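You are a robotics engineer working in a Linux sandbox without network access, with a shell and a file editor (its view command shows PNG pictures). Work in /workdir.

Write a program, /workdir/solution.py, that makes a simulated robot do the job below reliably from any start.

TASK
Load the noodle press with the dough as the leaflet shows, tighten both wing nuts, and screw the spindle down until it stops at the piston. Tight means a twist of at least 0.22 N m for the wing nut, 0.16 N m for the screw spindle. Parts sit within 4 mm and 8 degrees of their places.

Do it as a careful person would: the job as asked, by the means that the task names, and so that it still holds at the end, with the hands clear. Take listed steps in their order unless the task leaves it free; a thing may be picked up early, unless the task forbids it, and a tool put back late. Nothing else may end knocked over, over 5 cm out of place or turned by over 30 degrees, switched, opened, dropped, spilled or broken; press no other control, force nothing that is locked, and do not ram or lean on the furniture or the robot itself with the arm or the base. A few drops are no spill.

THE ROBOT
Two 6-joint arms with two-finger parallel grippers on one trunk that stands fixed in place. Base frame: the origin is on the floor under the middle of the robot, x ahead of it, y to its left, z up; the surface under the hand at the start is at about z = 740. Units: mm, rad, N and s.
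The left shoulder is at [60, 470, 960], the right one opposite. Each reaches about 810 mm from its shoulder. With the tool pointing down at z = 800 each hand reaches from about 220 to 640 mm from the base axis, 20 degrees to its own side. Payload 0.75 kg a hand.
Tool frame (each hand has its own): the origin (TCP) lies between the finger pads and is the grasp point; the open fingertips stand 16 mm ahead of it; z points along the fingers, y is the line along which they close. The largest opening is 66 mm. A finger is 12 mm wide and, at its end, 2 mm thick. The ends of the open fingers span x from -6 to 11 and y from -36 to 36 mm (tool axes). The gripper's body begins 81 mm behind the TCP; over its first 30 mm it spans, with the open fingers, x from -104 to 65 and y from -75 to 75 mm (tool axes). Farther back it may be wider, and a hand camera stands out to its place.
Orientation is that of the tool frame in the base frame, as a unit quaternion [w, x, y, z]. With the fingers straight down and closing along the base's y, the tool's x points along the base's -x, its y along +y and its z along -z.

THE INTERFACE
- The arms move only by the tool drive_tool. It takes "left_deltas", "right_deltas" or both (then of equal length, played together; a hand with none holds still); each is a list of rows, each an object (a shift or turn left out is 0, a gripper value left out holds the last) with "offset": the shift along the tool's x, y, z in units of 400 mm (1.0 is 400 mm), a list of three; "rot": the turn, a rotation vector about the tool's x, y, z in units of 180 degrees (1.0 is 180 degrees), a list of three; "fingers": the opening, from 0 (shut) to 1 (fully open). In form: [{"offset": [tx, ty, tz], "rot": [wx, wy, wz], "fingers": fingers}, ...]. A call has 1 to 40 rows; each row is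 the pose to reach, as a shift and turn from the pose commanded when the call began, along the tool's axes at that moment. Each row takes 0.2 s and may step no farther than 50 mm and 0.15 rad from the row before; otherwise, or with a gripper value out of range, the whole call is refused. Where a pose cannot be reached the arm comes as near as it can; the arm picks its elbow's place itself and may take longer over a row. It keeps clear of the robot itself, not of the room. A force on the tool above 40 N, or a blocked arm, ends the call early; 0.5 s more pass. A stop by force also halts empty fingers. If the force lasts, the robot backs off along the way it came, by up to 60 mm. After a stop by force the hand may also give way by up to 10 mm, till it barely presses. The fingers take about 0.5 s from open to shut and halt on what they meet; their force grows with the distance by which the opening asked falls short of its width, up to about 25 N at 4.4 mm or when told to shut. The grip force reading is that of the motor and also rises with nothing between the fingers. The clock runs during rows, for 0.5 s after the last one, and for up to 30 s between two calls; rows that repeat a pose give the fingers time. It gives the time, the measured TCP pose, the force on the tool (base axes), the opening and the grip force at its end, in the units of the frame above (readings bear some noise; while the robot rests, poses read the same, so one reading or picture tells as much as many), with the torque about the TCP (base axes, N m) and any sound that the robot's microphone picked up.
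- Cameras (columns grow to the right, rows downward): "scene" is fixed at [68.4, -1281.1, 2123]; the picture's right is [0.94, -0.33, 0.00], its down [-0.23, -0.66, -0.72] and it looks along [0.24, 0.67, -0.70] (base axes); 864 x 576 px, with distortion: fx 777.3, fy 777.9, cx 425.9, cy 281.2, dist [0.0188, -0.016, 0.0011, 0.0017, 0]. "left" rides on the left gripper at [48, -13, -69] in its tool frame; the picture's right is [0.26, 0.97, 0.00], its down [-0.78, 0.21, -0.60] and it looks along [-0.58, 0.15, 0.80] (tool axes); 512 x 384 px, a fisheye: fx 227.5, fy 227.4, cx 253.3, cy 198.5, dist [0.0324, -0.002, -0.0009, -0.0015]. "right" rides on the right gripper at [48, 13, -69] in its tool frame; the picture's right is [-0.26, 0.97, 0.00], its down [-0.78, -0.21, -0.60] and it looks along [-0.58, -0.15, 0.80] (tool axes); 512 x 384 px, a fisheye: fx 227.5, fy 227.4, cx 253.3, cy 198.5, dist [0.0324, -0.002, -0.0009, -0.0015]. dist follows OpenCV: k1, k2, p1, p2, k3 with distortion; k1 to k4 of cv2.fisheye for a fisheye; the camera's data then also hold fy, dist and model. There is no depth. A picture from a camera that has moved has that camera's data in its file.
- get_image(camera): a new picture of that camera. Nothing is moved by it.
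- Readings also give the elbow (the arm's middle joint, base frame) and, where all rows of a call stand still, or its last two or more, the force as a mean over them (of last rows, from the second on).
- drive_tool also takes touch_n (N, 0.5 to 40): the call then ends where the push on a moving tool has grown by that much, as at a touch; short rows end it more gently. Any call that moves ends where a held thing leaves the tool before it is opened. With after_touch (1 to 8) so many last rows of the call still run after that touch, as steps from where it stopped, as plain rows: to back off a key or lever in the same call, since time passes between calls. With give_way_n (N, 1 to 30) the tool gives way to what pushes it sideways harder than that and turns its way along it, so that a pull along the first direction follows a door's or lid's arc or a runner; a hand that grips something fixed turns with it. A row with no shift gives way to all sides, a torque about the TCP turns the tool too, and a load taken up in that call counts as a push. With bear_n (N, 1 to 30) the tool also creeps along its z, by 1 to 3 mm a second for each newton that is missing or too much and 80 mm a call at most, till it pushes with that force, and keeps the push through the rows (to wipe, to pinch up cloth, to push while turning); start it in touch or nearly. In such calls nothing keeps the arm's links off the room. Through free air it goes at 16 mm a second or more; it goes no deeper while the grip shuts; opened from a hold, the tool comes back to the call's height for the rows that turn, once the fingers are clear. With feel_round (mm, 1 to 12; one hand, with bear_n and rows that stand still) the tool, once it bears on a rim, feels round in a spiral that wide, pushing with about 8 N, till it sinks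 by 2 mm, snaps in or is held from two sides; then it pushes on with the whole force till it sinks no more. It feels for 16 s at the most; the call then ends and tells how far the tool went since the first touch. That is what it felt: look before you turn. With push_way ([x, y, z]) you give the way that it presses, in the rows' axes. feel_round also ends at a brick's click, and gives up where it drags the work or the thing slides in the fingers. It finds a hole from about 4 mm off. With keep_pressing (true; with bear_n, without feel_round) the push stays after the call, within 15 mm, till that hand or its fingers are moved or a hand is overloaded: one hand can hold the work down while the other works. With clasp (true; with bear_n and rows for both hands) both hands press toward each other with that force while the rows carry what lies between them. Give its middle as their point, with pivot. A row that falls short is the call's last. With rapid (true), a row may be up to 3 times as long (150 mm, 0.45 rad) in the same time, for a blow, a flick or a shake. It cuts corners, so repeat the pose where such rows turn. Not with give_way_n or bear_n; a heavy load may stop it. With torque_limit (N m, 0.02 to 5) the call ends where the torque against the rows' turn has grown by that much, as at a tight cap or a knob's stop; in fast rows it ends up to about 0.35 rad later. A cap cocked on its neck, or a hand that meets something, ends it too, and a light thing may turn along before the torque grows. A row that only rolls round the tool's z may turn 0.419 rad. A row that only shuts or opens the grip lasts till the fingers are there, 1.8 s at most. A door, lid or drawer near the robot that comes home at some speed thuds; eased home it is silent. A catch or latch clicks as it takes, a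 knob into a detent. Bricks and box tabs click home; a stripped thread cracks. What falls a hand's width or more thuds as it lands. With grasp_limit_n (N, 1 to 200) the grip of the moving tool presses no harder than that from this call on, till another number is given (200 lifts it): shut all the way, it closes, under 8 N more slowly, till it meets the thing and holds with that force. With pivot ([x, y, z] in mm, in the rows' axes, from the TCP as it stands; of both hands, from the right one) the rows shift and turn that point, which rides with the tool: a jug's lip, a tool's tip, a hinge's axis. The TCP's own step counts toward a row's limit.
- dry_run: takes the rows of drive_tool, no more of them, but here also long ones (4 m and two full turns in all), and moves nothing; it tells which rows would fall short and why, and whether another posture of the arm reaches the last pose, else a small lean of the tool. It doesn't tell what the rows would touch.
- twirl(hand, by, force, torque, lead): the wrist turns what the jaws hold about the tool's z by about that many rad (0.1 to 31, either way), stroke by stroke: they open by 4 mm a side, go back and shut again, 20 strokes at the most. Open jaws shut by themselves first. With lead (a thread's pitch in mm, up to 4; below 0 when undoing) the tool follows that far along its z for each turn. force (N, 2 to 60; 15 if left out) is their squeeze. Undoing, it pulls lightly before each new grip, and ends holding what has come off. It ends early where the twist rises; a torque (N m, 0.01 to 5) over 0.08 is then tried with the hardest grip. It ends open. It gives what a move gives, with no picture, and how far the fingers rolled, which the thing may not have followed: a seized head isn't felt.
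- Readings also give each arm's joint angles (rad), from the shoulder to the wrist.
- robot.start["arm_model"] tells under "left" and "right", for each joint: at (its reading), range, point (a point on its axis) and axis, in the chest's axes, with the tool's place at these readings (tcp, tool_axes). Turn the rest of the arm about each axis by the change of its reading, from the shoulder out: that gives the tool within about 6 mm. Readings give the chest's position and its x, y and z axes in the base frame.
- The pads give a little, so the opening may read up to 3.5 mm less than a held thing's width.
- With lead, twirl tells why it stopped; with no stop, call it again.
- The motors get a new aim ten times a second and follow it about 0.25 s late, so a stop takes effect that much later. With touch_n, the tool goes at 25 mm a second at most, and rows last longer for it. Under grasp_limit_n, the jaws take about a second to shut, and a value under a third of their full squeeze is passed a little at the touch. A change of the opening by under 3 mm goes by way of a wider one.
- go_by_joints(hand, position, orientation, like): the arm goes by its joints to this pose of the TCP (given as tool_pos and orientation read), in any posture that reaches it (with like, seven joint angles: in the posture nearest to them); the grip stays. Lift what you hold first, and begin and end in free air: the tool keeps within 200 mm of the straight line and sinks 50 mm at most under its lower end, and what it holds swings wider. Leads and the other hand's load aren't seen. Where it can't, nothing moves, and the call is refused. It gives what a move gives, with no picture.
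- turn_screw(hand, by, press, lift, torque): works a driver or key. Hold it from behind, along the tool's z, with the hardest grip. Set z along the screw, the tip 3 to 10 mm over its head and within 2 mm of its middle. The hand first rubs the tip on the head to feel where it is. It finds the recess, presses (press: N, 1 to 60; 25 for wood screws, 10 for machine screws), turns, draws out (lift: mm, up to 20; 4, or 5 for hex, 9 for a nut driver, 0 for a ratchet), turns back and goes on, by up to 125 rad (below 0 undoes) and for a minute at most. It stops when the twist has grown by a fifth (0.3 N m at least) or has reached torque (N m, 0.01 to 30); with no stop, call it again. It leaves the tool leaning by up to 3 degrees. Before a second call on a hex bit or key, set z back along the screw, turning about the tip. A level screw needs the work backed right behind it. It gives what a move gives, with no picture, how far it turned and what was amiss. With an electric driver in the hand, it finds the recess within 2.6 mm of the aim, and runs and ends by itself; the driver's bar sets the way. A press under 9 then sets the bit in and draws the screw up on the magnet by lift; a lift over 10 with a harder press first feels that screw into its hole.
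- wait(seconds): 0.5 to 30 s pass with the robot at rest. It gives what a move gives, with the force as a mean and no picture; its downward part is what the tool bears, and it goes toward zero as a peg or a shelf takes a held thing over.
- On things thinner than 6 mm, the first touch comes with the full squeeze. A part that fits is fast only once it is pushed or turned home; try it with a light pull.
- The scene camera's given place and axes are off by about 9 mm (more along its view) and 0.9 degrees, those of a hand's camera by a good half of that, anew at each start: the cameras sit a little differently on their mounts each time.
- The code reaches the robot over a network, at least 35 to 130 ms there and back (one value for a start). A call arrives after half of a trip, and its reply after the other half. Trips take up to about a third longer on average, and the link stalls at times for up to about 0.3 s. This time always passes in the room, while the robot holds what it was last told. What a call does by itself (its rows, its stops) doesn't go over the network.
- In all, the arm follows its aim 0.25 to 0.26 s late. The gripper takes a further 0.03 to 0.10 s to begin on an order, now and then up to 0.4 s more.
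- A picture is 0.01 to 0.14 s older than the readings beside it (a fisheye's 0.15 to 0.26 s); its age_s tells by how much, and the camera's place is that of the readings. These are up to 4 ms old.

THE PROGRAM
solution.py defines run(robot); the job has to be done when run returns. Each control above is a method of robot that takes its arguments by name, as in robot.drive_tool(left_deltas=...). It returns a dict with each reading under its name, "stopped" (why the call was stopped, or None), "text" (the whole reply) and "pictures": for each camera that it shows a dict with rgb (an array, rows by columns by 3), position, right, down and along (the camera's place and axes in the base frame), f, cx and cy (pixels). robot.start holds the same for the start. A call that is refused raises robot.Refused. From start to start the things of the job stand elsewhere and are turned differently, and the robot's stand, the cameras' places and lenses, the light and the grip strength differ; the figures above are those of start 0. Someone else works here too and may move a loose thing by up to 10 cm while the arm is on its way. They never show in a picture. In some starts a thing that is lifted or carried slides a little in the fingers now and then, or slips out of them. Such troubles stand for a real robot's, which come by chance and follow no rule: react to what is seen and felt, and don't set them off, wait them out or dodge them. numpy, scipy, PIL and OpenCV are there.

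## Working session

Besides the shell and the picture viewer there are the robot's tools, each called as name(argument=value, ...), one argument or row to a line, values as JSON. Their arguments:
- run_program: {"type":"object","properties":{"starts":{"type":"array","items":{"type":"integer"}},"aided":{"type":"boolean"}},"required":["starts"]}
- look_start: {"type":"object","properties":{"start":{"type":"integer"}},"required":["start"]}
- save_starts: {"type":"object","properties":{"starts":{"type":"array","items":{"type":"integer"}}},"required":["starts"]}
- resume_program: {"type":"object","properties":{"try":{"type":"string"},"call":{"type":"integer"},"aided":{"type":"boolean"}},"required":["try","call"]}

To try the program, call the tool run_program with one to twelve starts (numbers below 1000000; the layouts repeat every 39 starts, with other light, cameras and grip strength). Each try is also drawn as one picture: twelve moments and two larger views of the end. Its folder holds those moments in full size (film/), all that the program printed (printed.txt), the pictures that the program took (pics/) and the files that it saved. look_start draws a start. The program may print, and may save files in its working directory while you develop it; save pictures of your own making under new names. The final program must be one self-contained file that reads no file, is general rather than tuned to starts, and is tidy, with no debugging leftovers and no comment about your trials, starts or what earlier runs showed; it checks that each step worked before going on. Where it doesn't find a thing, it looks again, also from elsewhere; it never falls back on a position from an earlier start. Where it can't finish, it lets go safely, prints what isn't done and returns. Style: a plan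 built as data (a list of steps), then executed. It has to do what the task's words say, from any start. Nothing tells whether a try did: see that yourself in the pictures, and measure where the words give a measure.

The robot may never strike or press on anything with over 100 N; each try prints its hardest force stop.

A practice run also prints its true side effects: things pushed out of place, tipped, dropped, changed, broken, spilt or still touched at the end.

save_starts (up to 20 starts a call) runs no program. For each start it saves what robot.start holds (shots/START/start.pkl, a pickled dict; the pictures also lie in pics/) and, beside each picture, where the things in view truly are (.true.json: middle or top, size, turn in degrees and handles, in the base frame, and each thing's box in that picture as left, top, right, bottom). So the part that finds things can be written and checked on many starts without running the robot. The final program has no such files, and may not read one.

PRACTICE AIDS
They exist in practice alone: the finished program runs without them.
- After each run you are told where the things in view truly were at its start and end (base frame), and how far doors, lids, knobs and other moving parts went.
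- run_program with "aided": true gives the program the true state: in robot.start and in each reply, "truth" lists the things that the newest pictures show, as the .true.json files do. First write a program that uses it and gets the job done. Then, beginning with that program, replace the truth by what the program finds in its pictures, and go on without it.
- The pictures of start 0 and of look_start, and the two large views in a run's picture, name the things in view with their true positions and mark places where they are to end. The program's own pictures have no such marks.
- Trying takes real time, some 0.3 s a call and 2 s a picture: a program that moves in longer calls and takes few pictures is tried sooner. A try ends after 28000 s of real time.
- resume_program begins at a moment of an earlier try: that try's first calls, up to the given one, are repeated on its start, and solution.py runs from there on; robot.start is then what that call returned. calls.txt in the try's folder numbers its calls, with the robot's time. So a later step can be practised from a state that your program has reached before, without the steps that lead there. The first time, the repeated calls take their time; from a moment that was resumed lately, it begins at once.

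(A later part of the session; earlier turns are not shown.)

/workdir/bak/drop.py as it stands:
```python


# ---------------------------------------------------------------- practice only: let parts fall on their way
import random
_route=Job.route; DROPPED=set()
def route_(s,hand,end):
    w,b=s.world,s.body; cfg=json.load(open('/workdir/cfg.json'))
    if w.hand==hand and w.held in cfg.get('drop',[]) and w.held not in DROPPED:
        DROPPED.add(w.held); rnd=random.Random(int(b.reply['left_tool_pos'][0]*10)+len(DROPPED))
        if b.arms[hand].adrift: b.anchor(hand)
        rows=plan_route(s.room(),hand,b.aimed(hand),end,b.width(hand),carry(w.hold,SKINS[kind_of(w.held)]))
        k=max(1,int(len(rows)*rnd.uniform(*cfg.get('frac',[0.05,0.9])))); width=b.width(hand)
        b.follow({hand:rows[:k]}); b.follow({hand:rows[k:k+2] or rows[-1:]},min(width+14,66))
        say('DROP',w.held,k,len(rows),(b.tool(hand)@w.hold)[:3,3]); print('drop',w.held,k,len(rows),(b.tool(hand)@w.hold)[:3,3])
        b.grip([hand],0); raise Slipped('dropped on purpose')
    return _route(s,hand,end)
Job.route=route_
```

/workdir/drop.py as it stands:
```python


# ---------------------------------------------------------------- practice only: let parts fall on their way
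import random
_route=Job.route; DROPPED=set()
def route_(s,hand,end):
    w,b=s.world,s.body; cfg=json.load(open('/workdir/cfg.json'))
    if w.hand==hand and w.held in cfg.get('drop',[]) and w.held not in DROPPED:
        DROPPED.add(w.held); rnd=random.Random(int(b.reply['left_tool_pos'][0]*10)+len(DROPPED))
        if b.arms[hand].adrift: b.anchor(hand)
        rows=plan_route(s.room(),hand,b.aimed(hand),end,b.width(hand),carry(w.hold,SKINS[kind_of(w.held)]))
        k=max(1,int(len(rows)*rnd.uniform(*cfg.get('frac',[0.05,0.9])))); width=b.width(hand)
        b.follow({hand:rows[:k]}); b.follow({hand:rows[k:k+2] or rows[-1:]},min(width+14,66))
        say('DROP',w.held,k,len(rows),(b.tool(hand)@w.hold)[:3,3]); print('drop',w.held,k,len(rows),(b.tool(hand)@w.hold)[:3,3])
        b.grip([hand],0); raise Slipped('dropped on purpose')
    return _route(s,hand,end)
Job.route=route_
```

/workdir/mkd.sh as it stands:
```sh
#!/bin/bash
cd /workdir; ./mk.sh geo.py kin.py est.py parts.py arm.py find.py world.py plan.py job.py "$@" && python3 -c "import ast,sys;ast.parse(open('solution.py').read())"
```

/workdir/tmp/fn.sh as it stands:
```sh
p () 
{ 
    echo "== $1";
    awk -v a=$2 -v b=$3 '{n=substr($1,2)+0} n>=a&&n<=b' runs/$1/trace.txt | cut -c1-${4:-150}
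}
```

run_program(
  starts=[13,51,68,72,41,49,54,66,53,58,59,62],
  aided=true,
)

```text
start 13: the program ran to its end; ended at 995 s after 511 calls; force stops 0; side effects: none; picture: runs/041_start13/film.png
truly, at the start (base frame, mm): noodle disc middle [630.0, 325.0, 782.0], turned 61.0 degrees; press barrel middle [344.0, 69.0, 775.0], turned -165.0 degrees; rice dough roll middle [404.0, 258.0, 762.0], turned -145.0 degrees; piston middle [392.0, -40.0, 762.0], turned 145.0 degrees; bridge bar middle [539.0, -227.0, 750.0], turned -43.0 degrees; wing nut middle [405.0, -138.0, 752.0], turned -121.0 degrees; wing nut middle [323.0, -237.0, 752.0], turned -159.0 degrees; screw spindle middle [601.0, 273.0, 786.0], turned -29.0 degrees; press stand middle [544.0, 70.0, 844.0], turned -90.0 degrees; steel saucer middle [420.0, 390.0, 745.0], turned 90.0 degrees; parts block middle [616.0, 299.0, 760.0], turned -119.0 degrees
truly, at the end (base frame, mm): press barrel middle [521.0, 69.0, 862.0], turned -159.0 degrees; piston middle [521.0, 70.0, 894.0], turned 166.0 degrees; bridge bar middle [519.0, 69.0, 931.0], turned -88.0 degrees; wing nut middle [518.0, 127.0, 947.0], turned 155.0 degrees; wing nut middle [522.0, 11.0, 947.0], turned -138.0 degrees; screw spindle middle [519.0, 69.0, 963.0], turned -38.0 degrees; steel saucer middle [420.0, 390.0, 745.0], turned 90.0 degrees; parts block middle [615.0, 300.0, 760.0], turned -120.0 degrees; press stand middle [544.0, 70.0, 844.0], turned -88.0 degrees
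0@0 1@4 2@33 3@51 4@70 5@90 6@108 7@142 8@161 9@182 10@270 11@289 12@376 13@397 14@491 15@509 end@511 t995 cpu73 pics102

start 51: the program ran to its end; ended at 1024 s after 533 calls; force stops 0; side effects: none; picture: runs/041_start51/film.png
truly, at the start (base frame, mm): noodle disc middle [578.0, 323.0, 782.0], turned 53.0 degrees; press barrel middle [412.0, 279.0, 775.0], turned -74.0 degrees; rice dough roll middle [363.0, 129.0, 762.0], turned -165.0 degrees; piston middle [351.0, 7.0, 762.0], turned -110.0 degrees; bridge bar middle [621.0, -165.0, 750.0], turned 112.0 degrees; wing nut middle [509.0, -169.0, 752.0], turned -65.0 degrees; wing nut middle [359.0, -224.0, 752.0], turned -166.0 degrees; screw spindle middle [542.0, 275.0, 786.0], turned -37.0 degrees; press stand middle [544.0, 70.0, 844.0], turned -90.0 degrees; steel saucer middle [420.0, 390.0, 745.0], turned 90.0 degrees; parts block middle [560.0, 299.0, 760.0], turned -127.0 degrees
truly, at the end (base frame, mm): press barrel middle [515.0, 69.0, 862.0], turned -107.0 degrees; piston middle [516.0, 70.0, 894.0], turned -87.0 degrees; bridge bar middle [515.0, 69.0, 931.0], turned -88.0 degrees; wing nut middle [518.0, 10.0, 947.0], turned -137.0 degrees; wing nut middle [513.0, 126.0, 947.0], turned -108.0 degrees; screw spindle middle [515.0, 69.0, 963.0], turned -38.0 degrees; steel saucer middle [420.0, 390.0, 745.0], turned 90.0 degrees; parts block middle [559.0, 299.0, 760.0], turned -128.0 degrees; press stand middle [540.0, 69.0, 844.0], turned -88.0 degrees
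0@0 1@4 2@33 3@52 4@79 5@96 6@115 7@158 8@177 9@196 10@291 11@313 12@400 13@421 14@514 15@531 end@533 t1024 cpu75 pics101

start 68: the program ran to its end; ended at 1001 s after 515 calls; force stops 0; side effects: none; picture: runs/041_start68/film.png
truly, at the start (base frame, mm): noodle disc middle [605.0, 294.0, 782.0], turned 75.0 degrees; press barrel middle [362.0, 58.0, 775.0], turned -92.0 degrees; rice dough roll middle [450.0, 17.0, 762.0], turned 35.0 degrees; piston middle [497.0, -212.0, 762.0], turned -148.0 degrees; bridge bar middle [657.0, -239.0, 750.0], turned -90.0 degrees; wing nut middle [527.0, -137.0, 752.0], turned -24.0 degrees; wing nut middle [478.0, -347.0, 752.0], turned -65.0 degrees; screw spindle middle [589.0, 236.0, 786.0], turned -15.0 degrees; press stand middle [594.0, 20.0, 844.0], turned -90.0 degrees; steel saucer middle [470.0, 340.0, 745.0], turned 90.0 degrees; parts block middle [597.0, 265.0, 760.0], turned -105.0 degrees
truly, at the end (base frame, mm): press barrel middle [569.0, 17.0, 862.0], turned 51.0 degrees; piston middle [570.0, 16.0, 894.0], turned -76.0 degrees; bridge bar middle [570.0, 17.0, 931.0], turned -88.0 degrees; wing nut middle [572.0, -41.0, 947.0], turned -140.0 degrees; wing nut middle [567.0, 75.0, 947.0], turned 151.0 degrees; screw spindle middle [570.0, 17.0, 963.0], turned -77.0 degrees; steel saucer middle [470.0, 340.0, 745.0], turned 90.0 degrees; parts block middle [597.0, 265.0, 760.0], turned -105.0 degrees
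0@0 1@4 2@33 3@51 4@71 5@90 6@112 7@163 8@182 9@199 10@273 11@292 12@380 13@402 14@493 15@513 end@515 t1001 cpu79 pics107

start 72: the program ran to its end; ended at 1039 s after 521 calls; force stops 0; side effects: none; picture: runs/041_start72/film.png
truly, at the start (base frame, mm): noodle disc middle [632.0, 303.0, 782.0], turned 117.0 degrees; press barrel middle [472.0, 229.0, 775.0], turned 8.0 degrees; rice dough roll middle [399.0, 104.0, 762.0], turned -114.0 degrees; piston middle [363.0, -62.0, 762.0], turned 122.0 degrees; bridge bar middle [600.0, -175.0, 750.0], turned -49.0 degrees; wing nut middle [332.0, -219.0, 752.0], turned 23.0 degrees; wing nut middle [416.0, -305.0, 752.0], turned -116.0 degrees; screw spindle middle [660.0, 249.0, 786.0], turned 27.0 degrees; press stand middle [544.0, 20.0, 844.0], turned -90.0 degrees; steel saucer middle [420.0, 340.0, 745.0], turned 90.0 degrees
truly, at the end (base frame, mm): press barrel middle [517.0, 18.0, 862.0], turned -15.0 degrees; piston middle [516.0, 17.0, 894.0], turned 158.0 degrees; bridge bar middle [517.0, 18.0, 931.0], turned 91.0 degrees; wing nut middle [515.0, 75.0, 947.0], turned -99.0 degrees; wing nut middle [518.0, -41.0, 947.0], turned 44.0 degrees; screw spindle middle [517.0, 18.0, 963.0], turned -71.0 degrees; parts block middle [646.0, 276.0, 760.0], turned -63.0 degrees
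  #275 trouble: the nut 2 is not to be made out in the fingers
0@0 1@4 2@33 3@52 4@71 5@91 6@110 7@148 8@167 9@184 10@264 11@289 12@387 13@407 14@501 15@519 end@521 t1039 cpu79 pics102

start 41: the program ran to its end; ended at 1031 s after 553 calls; force stops 0; side effects: none; picture: runs/041_start41/film.png
truly, at the start (base frame, mm): noodle disc middle [570.0, 303.0, 782.0], turned 62.0 degrees; press barrel middle [413.0, 220.0, 775.0], turned -110.0 degrees; rice dough roll middle [399.0, 147.0, 762.0], turned -94.0 degrees; piston middle [406.0, -92.0, 762.0], turned 101.0 degrees; bridge bar middle [503.0, -269.0, 750.0], turned -60.0 degrees; wing nut middle [337.0, -368.0, 752.0], turned -71.0 degrees; wing nut middle [418.0, -337.0, 752.0], turned 36.0 degrees; screw spindle middle [542.0, 250.0, 786.0], turned -28.0 degrees; press stand middle [544.0, 20.0, 844.0], turned -90.0 degrees; steel saucer middle [420.0, 340.0, 745.0], turned 90.0 degrees; parts block middle [556.0, 277.0, 760.0], turned -118.0 degrees
truly, at the end (base frame, mm): press barrel middle [518.0, 19.0, 862.0], turned -119.0 degrees; piston middle [518.0, 19.0, 894.0], turned 123.0 degrees; bridge bar middle [518.0, 19.0, 931.0], turned -89.0 degrees; wing nut middle [516.0, 76.0, 947.0], turned 155.0 degrees; wing nut middle [519.0, -40.0, 947.0], turned 40.0 degrees; screw spindle middle [518.0, 19.0, 963.0], turned -53.0 degrees; steel saucer middle [420.0, 340.0, 745.0], turned 90.0 degrees; parts block middle [555.0, 277.0, 760.0], turned -119.0 degrees
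0@0 1@4 2@33 3@52 4@71 5@88 6@108 7@125 8@144 9@171 10@279 11@298 12@391 13@432 14@533 15@551 end@553 t1031 cpu89 pics99

start 49: the program ran to its end; ended at 988 s after 510 calls; force stops 0; side effects: none; picture: runs/041_start49/film.png
truly, at the start (base frame, mm): noodle disc middle [698.0, 292.0, 782.0], turned 114.0 degrees; press barrel middle [337.0, 254.0, 775.0], turned 60.0 degrees; rice dough roll middle [434.0, 240.0, 762.0], turned 8.0 degrees; piston middle [375.0, -99.0, 762.0], turned -122.0 degrees; bridge bar middle [495.0, -201.0, 750.0], turned -2.0 degrees; wing nut middle [383.0, -204.0, 752.0], turned 158.0 degrees; wing nut middle [564.0, -269.0, 752.0], turned -142.0 degrees; screw spindle middle [722.0, 237.0, 786.0], turned 24.0 degrees; press stand middle [544.0, 70.0, 844.0], turned -90.0 degrees; steel saucer middle [420.0, 390.0, 745.0], turned 90.0 degrees
truly, at the end (base frame, mm): press barrel middle [515.0, 70.0, 862.0], turned 55.0 degrees; piston middle [515.0, 70.0, 894.0], turned -85.0 degrees; bridge bar middle [516.0, 69.0, 931.0], turned 91.0 degrees; wing nut middle [516.0, 127.0, 947.0], turned 157.0 degrees; wing nut middle [518.0, 11.0, 947.0], turned -140.0 degrees; screw spindle middle [516.0, 69.0, 963.0], turned -82.0 degrees; steel saucer middle [420.0, 390.0, 745.0], turned 90.0 degrees; press stand middle [541.0, 69.0, 844.0], turned -89.0 degrees
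0@0 1@4 2@33 3@53 4@72 5@93 6@117 7@137 8@156 9@174 10@269 11@288 12@374 13@396 14@491 15@508 end@510 t988 cpu68 pics96

start 54: the program ran to its end; ended at 999 s after 516 calls; force stops 0; side effects: none; picture: runs/041_start54/film.png
truly, at the start (base frame, mm): noodle disc middle [651.0, 116.0, 782.0], turned 99.0 degrees; press barrel middle [313.0, 89.0, 775.0], turned -159.0 degrees; rice dough roll middle [454.0, 427.0, 762.0], turned -39.0 degrees; piston middle [316.0, -275.0, 762.0], turned 4.0 degrees; bridge bar middle [531.0, -308.0, 750.0], turned -3.0 degrees; wing nut middle [443.0, -357.0, 752.0], turned 12.0 degrees; wing nut middle [301.0, -474.0, 752.0], turned -105.0 degrees; screw spindle middle [660.0, 56.0, 786.0], turned 9.0 degrees; press stand middle [494.0, -30.0, 844.0], turned -90.0 degrees; steel saucer middle [370.0, 290.0, 745.0], turned 90.0 degrees
truly, at the end (base frame, mm): press barrel middle [472.0, -32.0, 862.0], turned -176.0 degrees; piston middle [471.0, -33.0, 894.0], turned 26.0 degrees; bridge bar middle [470.0, -31.0, 931.0], turned 92.0 degrees; wing nut middle [469.0, 27.0, 947.0], turned -111.0 degrees; wing nut middle [473.0, -89.0, 947.0], turned -139.0 degrees; screw spindle middle [470.0, -31.0, 963.0], turned -46.0 degrees; steel saucer middle [370.0, 290.0, 745.0], turned 90.0 degrees; press stand middle [495.0, -31.0, 844.0], turned -88.0 degrees
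  #73 trouble: the dough is not where it was
0@0 1@4 2@33 3@52 4@70 5@100 6@122 7@140 8@159 9@176 10@275 11@294 12@385 13@406 14@495 15@514 end@516 t999 cpu78 pics100

start 66: the program ran to its end; ended at 987 s after 542 calls; force stops 0; side effects: none; picture: runs/041_start66/film.png
truly, at the start (base frame, mm): noodle disc middle [605.0, 245.0, 782.0], turned 61.0 degrees; press barrel middle [426.0, 99.0, 775.0], turned -38.0 degrees; rice dough roll middle [381.0, -83.0, 762.0], turned -74.0 degrees; piston middle [386.0, -173.0, 762.0], turned 121.0 degrees; bridge bar middle [552.0, -508.0, 750.0], turned 152.0 degrees; wing nut middle [372.0, -293.0, 752.0], turned 33.0 degrees; wing nut middle [452.0, -322.0, 752.0], turned 42.0 degrees; screw spindle middle [575.0, 193.0, 786.0], turned -29.0 degrees; press stand middle [544.0, -80.0, 844.0], turned -90.0 degrees; steel saucer middle [420.0, 240.0, 745.0], turned 90.0 degrees; parts block middle [590.0, 219.0, 760.0], turned -119.0 degrees
truly, at the end (base frame, mm): press barrel middle [519.0, -83.0, 862.0], turned -53.0 degrees; piston middle [520.0, -83.0, 894.0], turned 142.0 degrees; bridge bar middle [518.0, -84.0, 931.0], turned -89.0 degrees; wing nut middle [517.0, -25.0, 947.0], turned -110.0 degrees; wing nut middle [519.0, -141.0, 947.0], turned 36.0 degrees; screw spindle middle [518.0, -84.0, 963.0], turned -47.0 degrees; steel saucer middle [420.0, 240.0, 745.0], turned 90.0 degrees; parts block middle [589.0, 219.0, 760.0], turned -120.0 degrees; press stand middle [543.0, -83.0, 844.0], turned -89.0 degrees
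  #416 trouble: the spindle is not to be made out in the fingers
0@0 1@4 2@33 3@74 4@98 5@118 6@136 7@154 8@173 9@192 10@278 11@297 12@385 13@426 14@522 15@540 end@542 t987 cpu84 pics104

start 53: the program ran to its end; ended at 961 s after 515 calls; force stops 0; side effects: none; picture: runs/041_start53/film.png
truly, at the start (base frame, mm): noodle disc middle [542.0, 307.0, 782.0], turned 65.0 degrees; press barrel middle [631.0, 148.0, 775.0], turned -167.0 degrees; rice dough roll middle [298.0, 231.0, 762.0], turned -134.0 degrees; piston middle [350.0, -181.0, 762.0], turned 144.0 degrees; bridge bar middle [296.0, -57.0, 750.0], turned -78.0 degrees; wing nut middle [351.0, -288.0, 752.0], turned 157.0 degrees; wing nut middle [402.0, -384.0, 752.0], turned 160.0 degrees; screw spindle middle [517.0, 253.0, 786.0], turned -25.0 degrees; press stand middle [494.0, 20.0, 844.0], turned -90.0 degrees; steel saucer middle [370.0, 340.0, 745.0], turned 90.0 degrees; parts block middle [529.0, 280.0, 760.0], turned -115.0 degrees
truly, at the end (base frame, mm): press barrel middle [469.0, 21.0, 862.0], turned -176.0 degrees; piston middle [469.0, 20.0, 894.0], turned -160.0 degrees; bridge bar middle [470.0, 22.0, 931.0], turned -89.0 degrees; wing nut middle [469.0, 79.0, 947.0], turned 41.0 degrees; wing nut middle [470.0, -37.0, 947.0], turned -141.0 degrees; screw spindle middle [470.0, 22.0, 963.0], turned -58.0 degrees; steel saucer middle [370.0, 340.0, 745.0], turned 90.0 degrees; parts block middle [529.0, 281.0, 760.0], turned -115.0 degrees; leaflet middle [699.0, -376.0, 873.0], turned -105.0 degrees
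0@0 1@4 2@33 3@55 4@74 5@93 6@112 7@144 8@163 9@182 10@269 11@288 12@380 13@401 14@494 15@513 end@515 t960 cpu78 pics101

start 58: the program ran to its end; ended at 976 s after 514 calls; force stops 0; side effects: none; picture: runs/041_start58/film.png
truly, at the start (base frame, mm): noodle disc middle [546.0, 228.0, 782.0], turned 125.0 degrees; press barrel middle [376.0, -15.0, 775.0], turned 12.0 degrees; rice dough roll middle [359.0, 104.0, 762.0], turned 162.0 degrees; piston middle [357.0, -143.0, 762.0], turned -87.0 degrees; bridge bar middle [583.0, -331.0, 750.0], turned 144.0 degrees; wing nut middle [486.0, -239.0, 752.0], turned -160.0 degrees; wing nut middle [396.0, -343.0, 752.0], turned 63.0 degrees; screw spindle middle [581.0, 179.0, 786.0], turned 35.0 degrees; press stand middle [544.0, -30.0, 844.0], turned -90.0 degrees; steel saucer middle [420.0, 290.0, 745.0], turned 90.0 degrees; parts block middle [563.0, 204.0, 760.0], turned -55.0 degrees
truly, at the end (base frame, mm): press barrel middle [521.0, -33.0, 862.0], turned 11.0 degrees; piston middle [521.0, -33.0, 894.0], turned -29.0 degrees; bridge bar middle [520.0, -33.0, 931.0], turned -86.0 degrees; wing nut middle [517.0, 25.0, 947.0], turned -32.0 degrees; wing nut middle [524.0, -91.0, 947.0], turned 46.0 degrees; screw spindle middle [520.0, -33.0, 963.0], turned -36.0 degrees; steel saucer middle [420.0, 290.0, 745.0], turned 90.0 degrees; parts block middle [562.0, 204.0, 760.0], turned -56.0 degrees
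0@0 1@4 2@33 3@49 4@67 5@86 6@104 7@122 8@142 9@159 10@255 11@273 12@361 13@383 14@476 15@512 end@514 t976 cpu76 pics101

start 59: the program ran to its end; ended at 1048 s after 545 calls; force stops 0; side effects: none; picture: runs/041_start59/film.png
truly, at the start (base frame, mm): noodle disc middle [474.0, 293.0, 782.0], turned 74.0 degrees; press barrel middle [287.0, 199.0, 775.0], turned 27.0 degrees; rice dough roll middle [433.0, 444.0, 762.0], turned 47.0 degrees; piston middle [306.0, -60.0, 762.0], turned 5.0 degrees; bridge bar middle [468.0, -213.0, 750.0], turned 109.0 degrees; wing nut middle [363.0, -224.0, 752.0], turned 159.0 degrees; wing nut middle [376.0, -321.0, 752.0], turned -135.0 degrees; screw spindle middle [458.0, 235.0, 786.0], turned -16.0 degrees; press stand middle [444.0, 20.0, 844.0], turned -90.0 degrees; parts block middle [466.0, 264.0, 760.0], turned -106.0 degrees; steel saucer middle [320.0, 340.0, 745.0], turned 90.0 degrees; leaflet middle [684.0, -311.0, 873.0], turned -81.0 degrees
truly, at the end (base frame, mm): press barrel middle [420.0, 19.0, 862.0], turned 28.0 degrees; piston middle [421.0, 19.0, 894.0], turned 28.0 degrees; bridge bar middle [421.0, 19.0, 931.0], turned 90.0 degrees; wing nut middle [420.0, 77.0, 947.0], turned 70.0 degrees; wing nut middle [421.0, -39.0, 947.0], turned -141.0 degrees; screw spindle middle [421.0, 19.0, 963.0], turned -38.0 degrees; steel saucer middle [320.0, 340.0, 745.0], turned 90.0 degrees; parts block middle [466.0, 264.0, 760.0], turned -106.0 degrees; leaflet middle [684.0, -311.0, 873.0], turned -81.0 degrees; press stand middle [445.0, 19.0, 844.0], turned -89.0 degrees
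  #73 trouble: the dough is not where it was
  #90 trouble: stopped in row 8 (left hand): the held thing left the tool; the commanded pose is now the measured one
0@0 1@4 2@33 3@53 4@71 5@118 6@147 7@164 8@183 9@200 10@299 11@319 12@404 13@429 14@524 15@543 end@545 t1048 cpu71 pics106

start 62: the program ran to its end; ended at 949 s after 510 calls; force stops 0; side effects: none; picture: runs/041_start62/film.png
truly, at the start (base frame, mm): noodle disc middle [513.0, 396.0, 782.0], turned 85.0 degrees; press barrel middle [448.0, 241.0, 775.0], turned -52.0 degrees; rice dough roll middle [312.0, 205.0, 762.0], turned -45.0 degrees; piston middle [308.0, -32.0, 762.0], turned -14.0 degrees; bridge bar middle [564.0, -207.0, 750.0], turned -75.0 degrees; wing nut middle [533.0, -89.0, 752.0], turned 164.0 degrees; wing nut middle [274.0, -192.0, 752.0], turned 67.0 degrees; screw spindle middle [508.0, 336.0, 786.0], turned -5.0 degrees; press stand middle [494.0, 70.0, 844.0], turned -90.0 degrees; steel saucer middle [370.0, 390.0, 745.0], turned 90.0 degrees; parts block middle [511.0, 366.0, 760.0], turned -95.0 degrees; leaflet middle [746.0, -194.0, 873.0], turned -96.0 degrees
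truly, at the end (base frame, mm): press barrel middle [472.0, 69.0, 862.0], turned -67.0 degrees; piston middle [473.0, 69.0, 894.0], turned -93.0 degrees; bridge bar middle [471.0, 69.0, 931.0], turned -88.0 degrees; wing nut middle [473.0, 11.0, 947.0], turned -137.0 degrees; wing nut middle [470.0, 127.0, 947.0], turned -146.0 degrees; screw spindle middle [471.0, 69.0, 963.0], turned -64.0 degrees; steel saucer middle [370.0, 390.0, 745.0], turned 90.0 degrees; parts block middle [510.0, 367.0, 760.0], turned -95.0 degrees; press stand middle [495.0, 70.0, 844.0], turned -89.0 degrees
0@0 1@4 2@33 3@54 4@72 5@89 6@107 7@141 8@160 9@178 10@261 11@281 12@364 13@387 14@489 15@508 end@510 t949 cpu70 pics100
```

```bash
cd /workdir; . tmp/fn.sh; p 041_start72 264 289 170; p 041_start66 385 426 170; p 041_start58 476 514 170
```

```text
== 041_start72
#264 t524   sight stand p70 0.58 [ 435.9 -117.6] 14.7 d [-4.4 -0.5] 
#264 t524   rider nut 1 p70 0.26 0.34 0.55 MOVED d [ 0.7 -1.2  0.2 -4.1  0.7 39.2] [  0.7  56.8 194.7] tilt 4.2 TRUE [419.0, -64.0] z195.0 yaw-87.0 tilt0
#264 t524 STEP 10 set the second wing nut on its stud
#264 t524  plan nut 2 right merit 11.8 lean 0 side 0 yaw 60
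#268 t533   sight nut 2 p71 0.66 [ 418.6 -303.9] -115.8 d [ 0.4 -0.3] TRUE [416.0, -305.0] z0.0 yaw-116.0 tilt0
#269 t537   alight hop30 [ 0.6 -1.3  0.3 -0.2 -0.1 -0.4] F [0.4, -0.4, 1.8]
#270 t537   sight nut 2 p72 0.72 [ 418.5 -304.2] -115.9 d [-0.1 -0.2] TRUE [416.0, -305.0] z0.0 yaw-116.0 tilt0
#271 t538   grip [(17.1, 32.9)] F [[-0.6, -0.2, 2.7]]
#273 t540   held nut 2 p73 0.64 0.7 0.61 MOVED d [-0.5 -0.4 -0.6 -0.4 -1.3  0.5]  tilt 1.1 TRUE [416.0, -305.0] z35.0 yaw-116.0 tilt1
#275 t547   held nut 2 p74 0.32 0.4 0.43 NONE tilt 0.0 TRUE [445.0, -177.0] z229.0 yaw74.0 tilt1
#275 t547 RECOVER the nut 2 is not to be made out in the fingers
#278 t550   held nut 2 p75 0.31 0.42 0.41 MOVED d [ 0.4  0.1  4.2  0.3 -6.  -1.3]  tilt 6.0 TRUE [447.0, -175.0] z231.0 yaw75.0 tilt1
#278 t550   sight stand p75 0.66 [ 434.4 -118.4] 14.3 d [-1.5 -0.8] 
#279 t553   alight hop10 [-0.8 -0.1 -0.3  0.   0.2  0.2] F [2.3, 1.0, 1.6]
#280 t553   held nut 2 p76 0.43 0.43 0.44  d [ 0.2  0.  -0.3  0.1 -0.1  0. ]  tilt 0.1 TRUE [445.0, -176.0] z214.0 yaw74.0 tilt7
#280 t553   sight stand p76 0.74 [ 434.4 -118.7] 14.1 d [-0.1 -0.3] 
#281 t555   alight hop15 [ 0.6  0.4  3.2  0.3 -0.3  0. ] F [3.7, 0.7, 8.0]
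#282 t555   held nut 2 p77 0.4 0.42 0.6 MOVED d [ 0.5  0.1 -0.2 -0.7  6.2  1.3]  tilt 6.1 TRUE [446.0, -175.0] z202.0 yaw74.0 tilt6
#284 t558   alight hop15 [ 0.7  0.7  1.6  0.3 -0.4 -0. ] F [1.2, 2.1, 6.0]
#285 t558   held nut 2 p78 0.57 0.57 0.54  d [ 0.1 -0.  -0.2 -0.1  0.1 -0. ]  tilt 0.3 TRUE [446.0, -176.0] z202.0 yaw74.0 tilt0
#289 t562   sight stand p79 0.71 [ 434.5 -118.2] 14.0 d [0.1 0.5] 
#289 t562   rider nut 2 p79 0.67 0.68 0.68  d [ 0.1 -0.2  0.1  0.1  0.1 -0.1] [  0.1 -58.2 202.1] tilt 0.2 TRUE [446.0, -176.0] z202.0 yaw74.0 tilt0
#289 t562 STEP 11 tighten the second wing nut
== 041_start66
#385 t702   sight stand p83 0.73 [ 398.6 -118.8] -14.3 d [ 3.3 -2.1] 
#385 t702   rider nut 2 p83 0.45 0.74 0.76 MOVED d [ 0.9  1.2  0.3  0.1 -0.6 28.8] [  0.9 -56.8 195.3] tilt 0.7 TRUE [382.0, -178.0] z195.0 yaw21.0 tilt0
#385 t702 STEP 12 set the spindle into the bar
#385 t702  plan spindle left merit -0.2 lean 35 side 0 yaw -50
#390 t711   sight spindle p84 0.73 [577.2 196.6] -29.1 d [ 1.9 -0.5] TRUE [575.0, 193.0] z0.0 yaw-29.0 tilt0
#391 t714   alight hop30 [-0.9 -3.1 -1.  -0.3  0.  -0.2] F [0.0, -1.1, 1.8]
#392 t716   alight hop10 [ 0.7  0.1  0.9 -0.1 -0.2 -0.2] F [1.3, -0.8, 2.3]
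#393 t716   sight spindle p85 0.63 [577.7 196.2] -29.0 d [ 0.4 -0.4] TRUE [575.0, 193.0] z0.0 yaw-29.0 tilt0
#394 t717   grip [(12.0, 28.9)] F [[-0.7, -1.2, 4.4]]
#396 t719   held spindle p86 0.41 0.46 0.38  d [-0.4 -0.  -0.6  0.4  0.1  0.3]  tilt 0.6 TRUE [574.0, 194.0] z33.0 yaw-30.0 tilt1
#398 t723   held spindle p87 0.46 0.48 0.5  d [-0.6 -0.2  0.2 -0.1 -0.2  0.1]  tilt 0.4 TRUE [391.0, -119.0] z221.0 yaw-65.0 tilt1
#398 t723   sight stand p87 0.70 [ 400.4 -121.2] -14.0 d [ 1.8 -2.4] 
#399 t726   alight hop10 [-0.7 -0.2  0.8  0.1  0.3  0.1] F [6.7, -13.5, 3.6]
#400 t726   held spindle p88 0.27 0.46 0.51 MOVED d [ 6.4 -2.  -3.4  0.9  4.7 -1. ]  tilt 5.3 TRUE [391.0, -118.0] z203.0 yaw-64.0 tilt6
#400 t726   sight stand p88 0.72 [ 400.5 -121.3] -13.9 d [ 0.1 -0.1] 
#401 t728   alight hop15 [ 0.2  1.5  8.9 -0.7 -0.3  0.2] F [6.0, -9.8, 4.3]
#403 t731   alight hop15 [ 1.2  0.2  4.6 -0.7 -0.4 -0. ] F [7.4, -10.6, 1.9]
#405 t734   alight hop15 [ 0.4  1.2  8.2 -0.7 -0.7 -0. ] F [5.1, -8.7, 4.0]
#407 t737   alight hop10 [-0.7 -0.4 -1.2  0.  -0.1  0. ] F [6.9, -12.8, 3.1]
#408 t737   held spindle p89 0.32 0.46 0.46 MOVED d [ 0.7 -2.  -0.6  0.9  0.7 -1.3]  tilt 1.3 TRUE [392.0, -122.0] z206.0 yaw-64.0 tilt2
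#408 t737   sight stand p89 0.70 [ 400.8 -121.1] -13.6 d [0.4 0.2] 
#409 t740   alight hop15 [ 0.8  0.9  6.  -0.8 -0.4  0.3] F [6.2, -10.9, 2.2]
#411 t743   alight hop15 [ 0.4  0.6  5.2 -0.6 -0.4  0.2] F [6.8, -9.9, 1.4]
#413 t746   alight hop15 [-0.2 -0.   8.2 -0.6 -0.4  0.2] F [4.1, -7.3, 1.9]
#415 t748   alight hop10 [-0.1 -1.3 -1.8 -0.1  0.1  0.1] F [5.1, -12.0, 1.7]
#416 t748   held spindle p90 0.33 0.34 0.34 NONE tilt 0.1 TRUE [394.0, -124.0] z204.0 yaw-64.0 tilt3
#416 t748 RECOVER the spindle is not to be made out in the fingers
#418 t750   held spindle p91 0.39 0.47 0.43 MOVED d [-2.2 -0.   1.1  0.2 -2.   0.1]  tilt 1.9 TRUE [394.0, -122.0] z222.0 yaw-65.0 tilt3
#418 t750   sight stand p91 0.72 [ 400.9 -121.4] -13.8 d [ 0.  -0.3] 
#419 t753   alight hop10 [-0.8  0.6  0.7 -0.2  0.3 -0.2] F [6.0, -12.2, 1.7]
#420 t753   held spindle p92 0.46 0.45 0.42  d [-0.  -0.1  0.1  0.1 -0.1 -0. ]  tilt 0.3 TRUE [393.0, -122.0] z208.0 yaw-66.0 tilt1
#420 t753   sight stand p92 0.73 [ 400.7 -121.3] -13.8 d [-0.2  0. ] 
#421 t756   alight hop15 [ 1.1  0.2  1.8 -0.1 -0.1 -0.1] F [5.7, -11.9, 2.1]
#422 t756   held spindle p93 0.46 0.47 0.47  d [ 0.3 -0.  -0.4  0.4  0.   0.2]  tilt 0.1 TRUE [395.0, -122.0] z194.0 yaw-65.0 tilt1
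#426 t760   sight stand p94 0.74 [ 400.9 -121.2] -13.9 d [0.2 0.2] 
#426 t760   rider spindle p94 0.69 0.7 0.71  d [ 0.4 -0.1  1.6  0.2  0.6 -0.7] [  0.4   0.2 189.6] tilt 0.5 TRUE [395.0, -123.0] z188.0 yaw-66.0 tilt0
#426 t760 STEP 13 screw the spindle down to the piston
== 041_start58
#476 t899   sight stand p93 0.53 [ 409.1 -108.8] 0.7 d [-0.5 -0.3] 
#476 t899   rider spindle p93 0.25 0.7 0.73 MOVED d [-0.3 -0.6  0.6 -0.1  0.1 21.9] [ -1.   -0.6 177. ] tilt 0.1 TRUE [413.0, -107.0] z178.0 yaw-39.0 tilt0
#476 t899 STEP 14 slide the press back to its place
#482 t913   sight stand p94 0.75 [ 410.  -107.6] 0.3 d [0.9 1.2] 
#485 t919   sight stand p95 0.77 [ 409.1 -109.2] 0.8 d [-1.  -1.5] 
#487 t923   grip [(13.6, 29.4), (13.5, 30.0)] F [[-5.4, 5.4, 1.1], [0.3, -1.8, 3.1]]
#492 t930   sight stand p96 0.74 [511.5 -34.1] 5.0 d [1.9 3.1] 
#493 t930   sight stand p97 0.72 [509.  -37.9] 5.6 d [-2.5 -3.8] 
#497 t945   sight stand p98 0.77 [511.2 -36.3] 5.2 d [2.2 1.6] 
#500 t952   sight stand p99 0.76 [509.9 -37.3] 5.5 d [-1.3 -1. ] 
#502 t955   grip [(13.4, 29.5), (13.4, 29.9)] F [[-4.9, 3.8, 1.8], [-7.9, -4.0, 2.0]]
#511 t966   sight stand p100 0.76 [515.3 -32.3] 3.5 d [1.2 3.7] 
#512 t966   sight stand p101 0.78 [514.6 -34.5] 4.1 d [-0.8 -2.2] 
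#512 t966 STEP 15 take the hands clear
```

```bash
cd /workdir; ./mkd.sh debug.py drop.py; echo '{"last":12,"drop":["disc","barrel","dough","piston","bar","nut 1","spindle"],"frac":[0.05,0.7]}' > cfg.json
```

```text
(no output)
```

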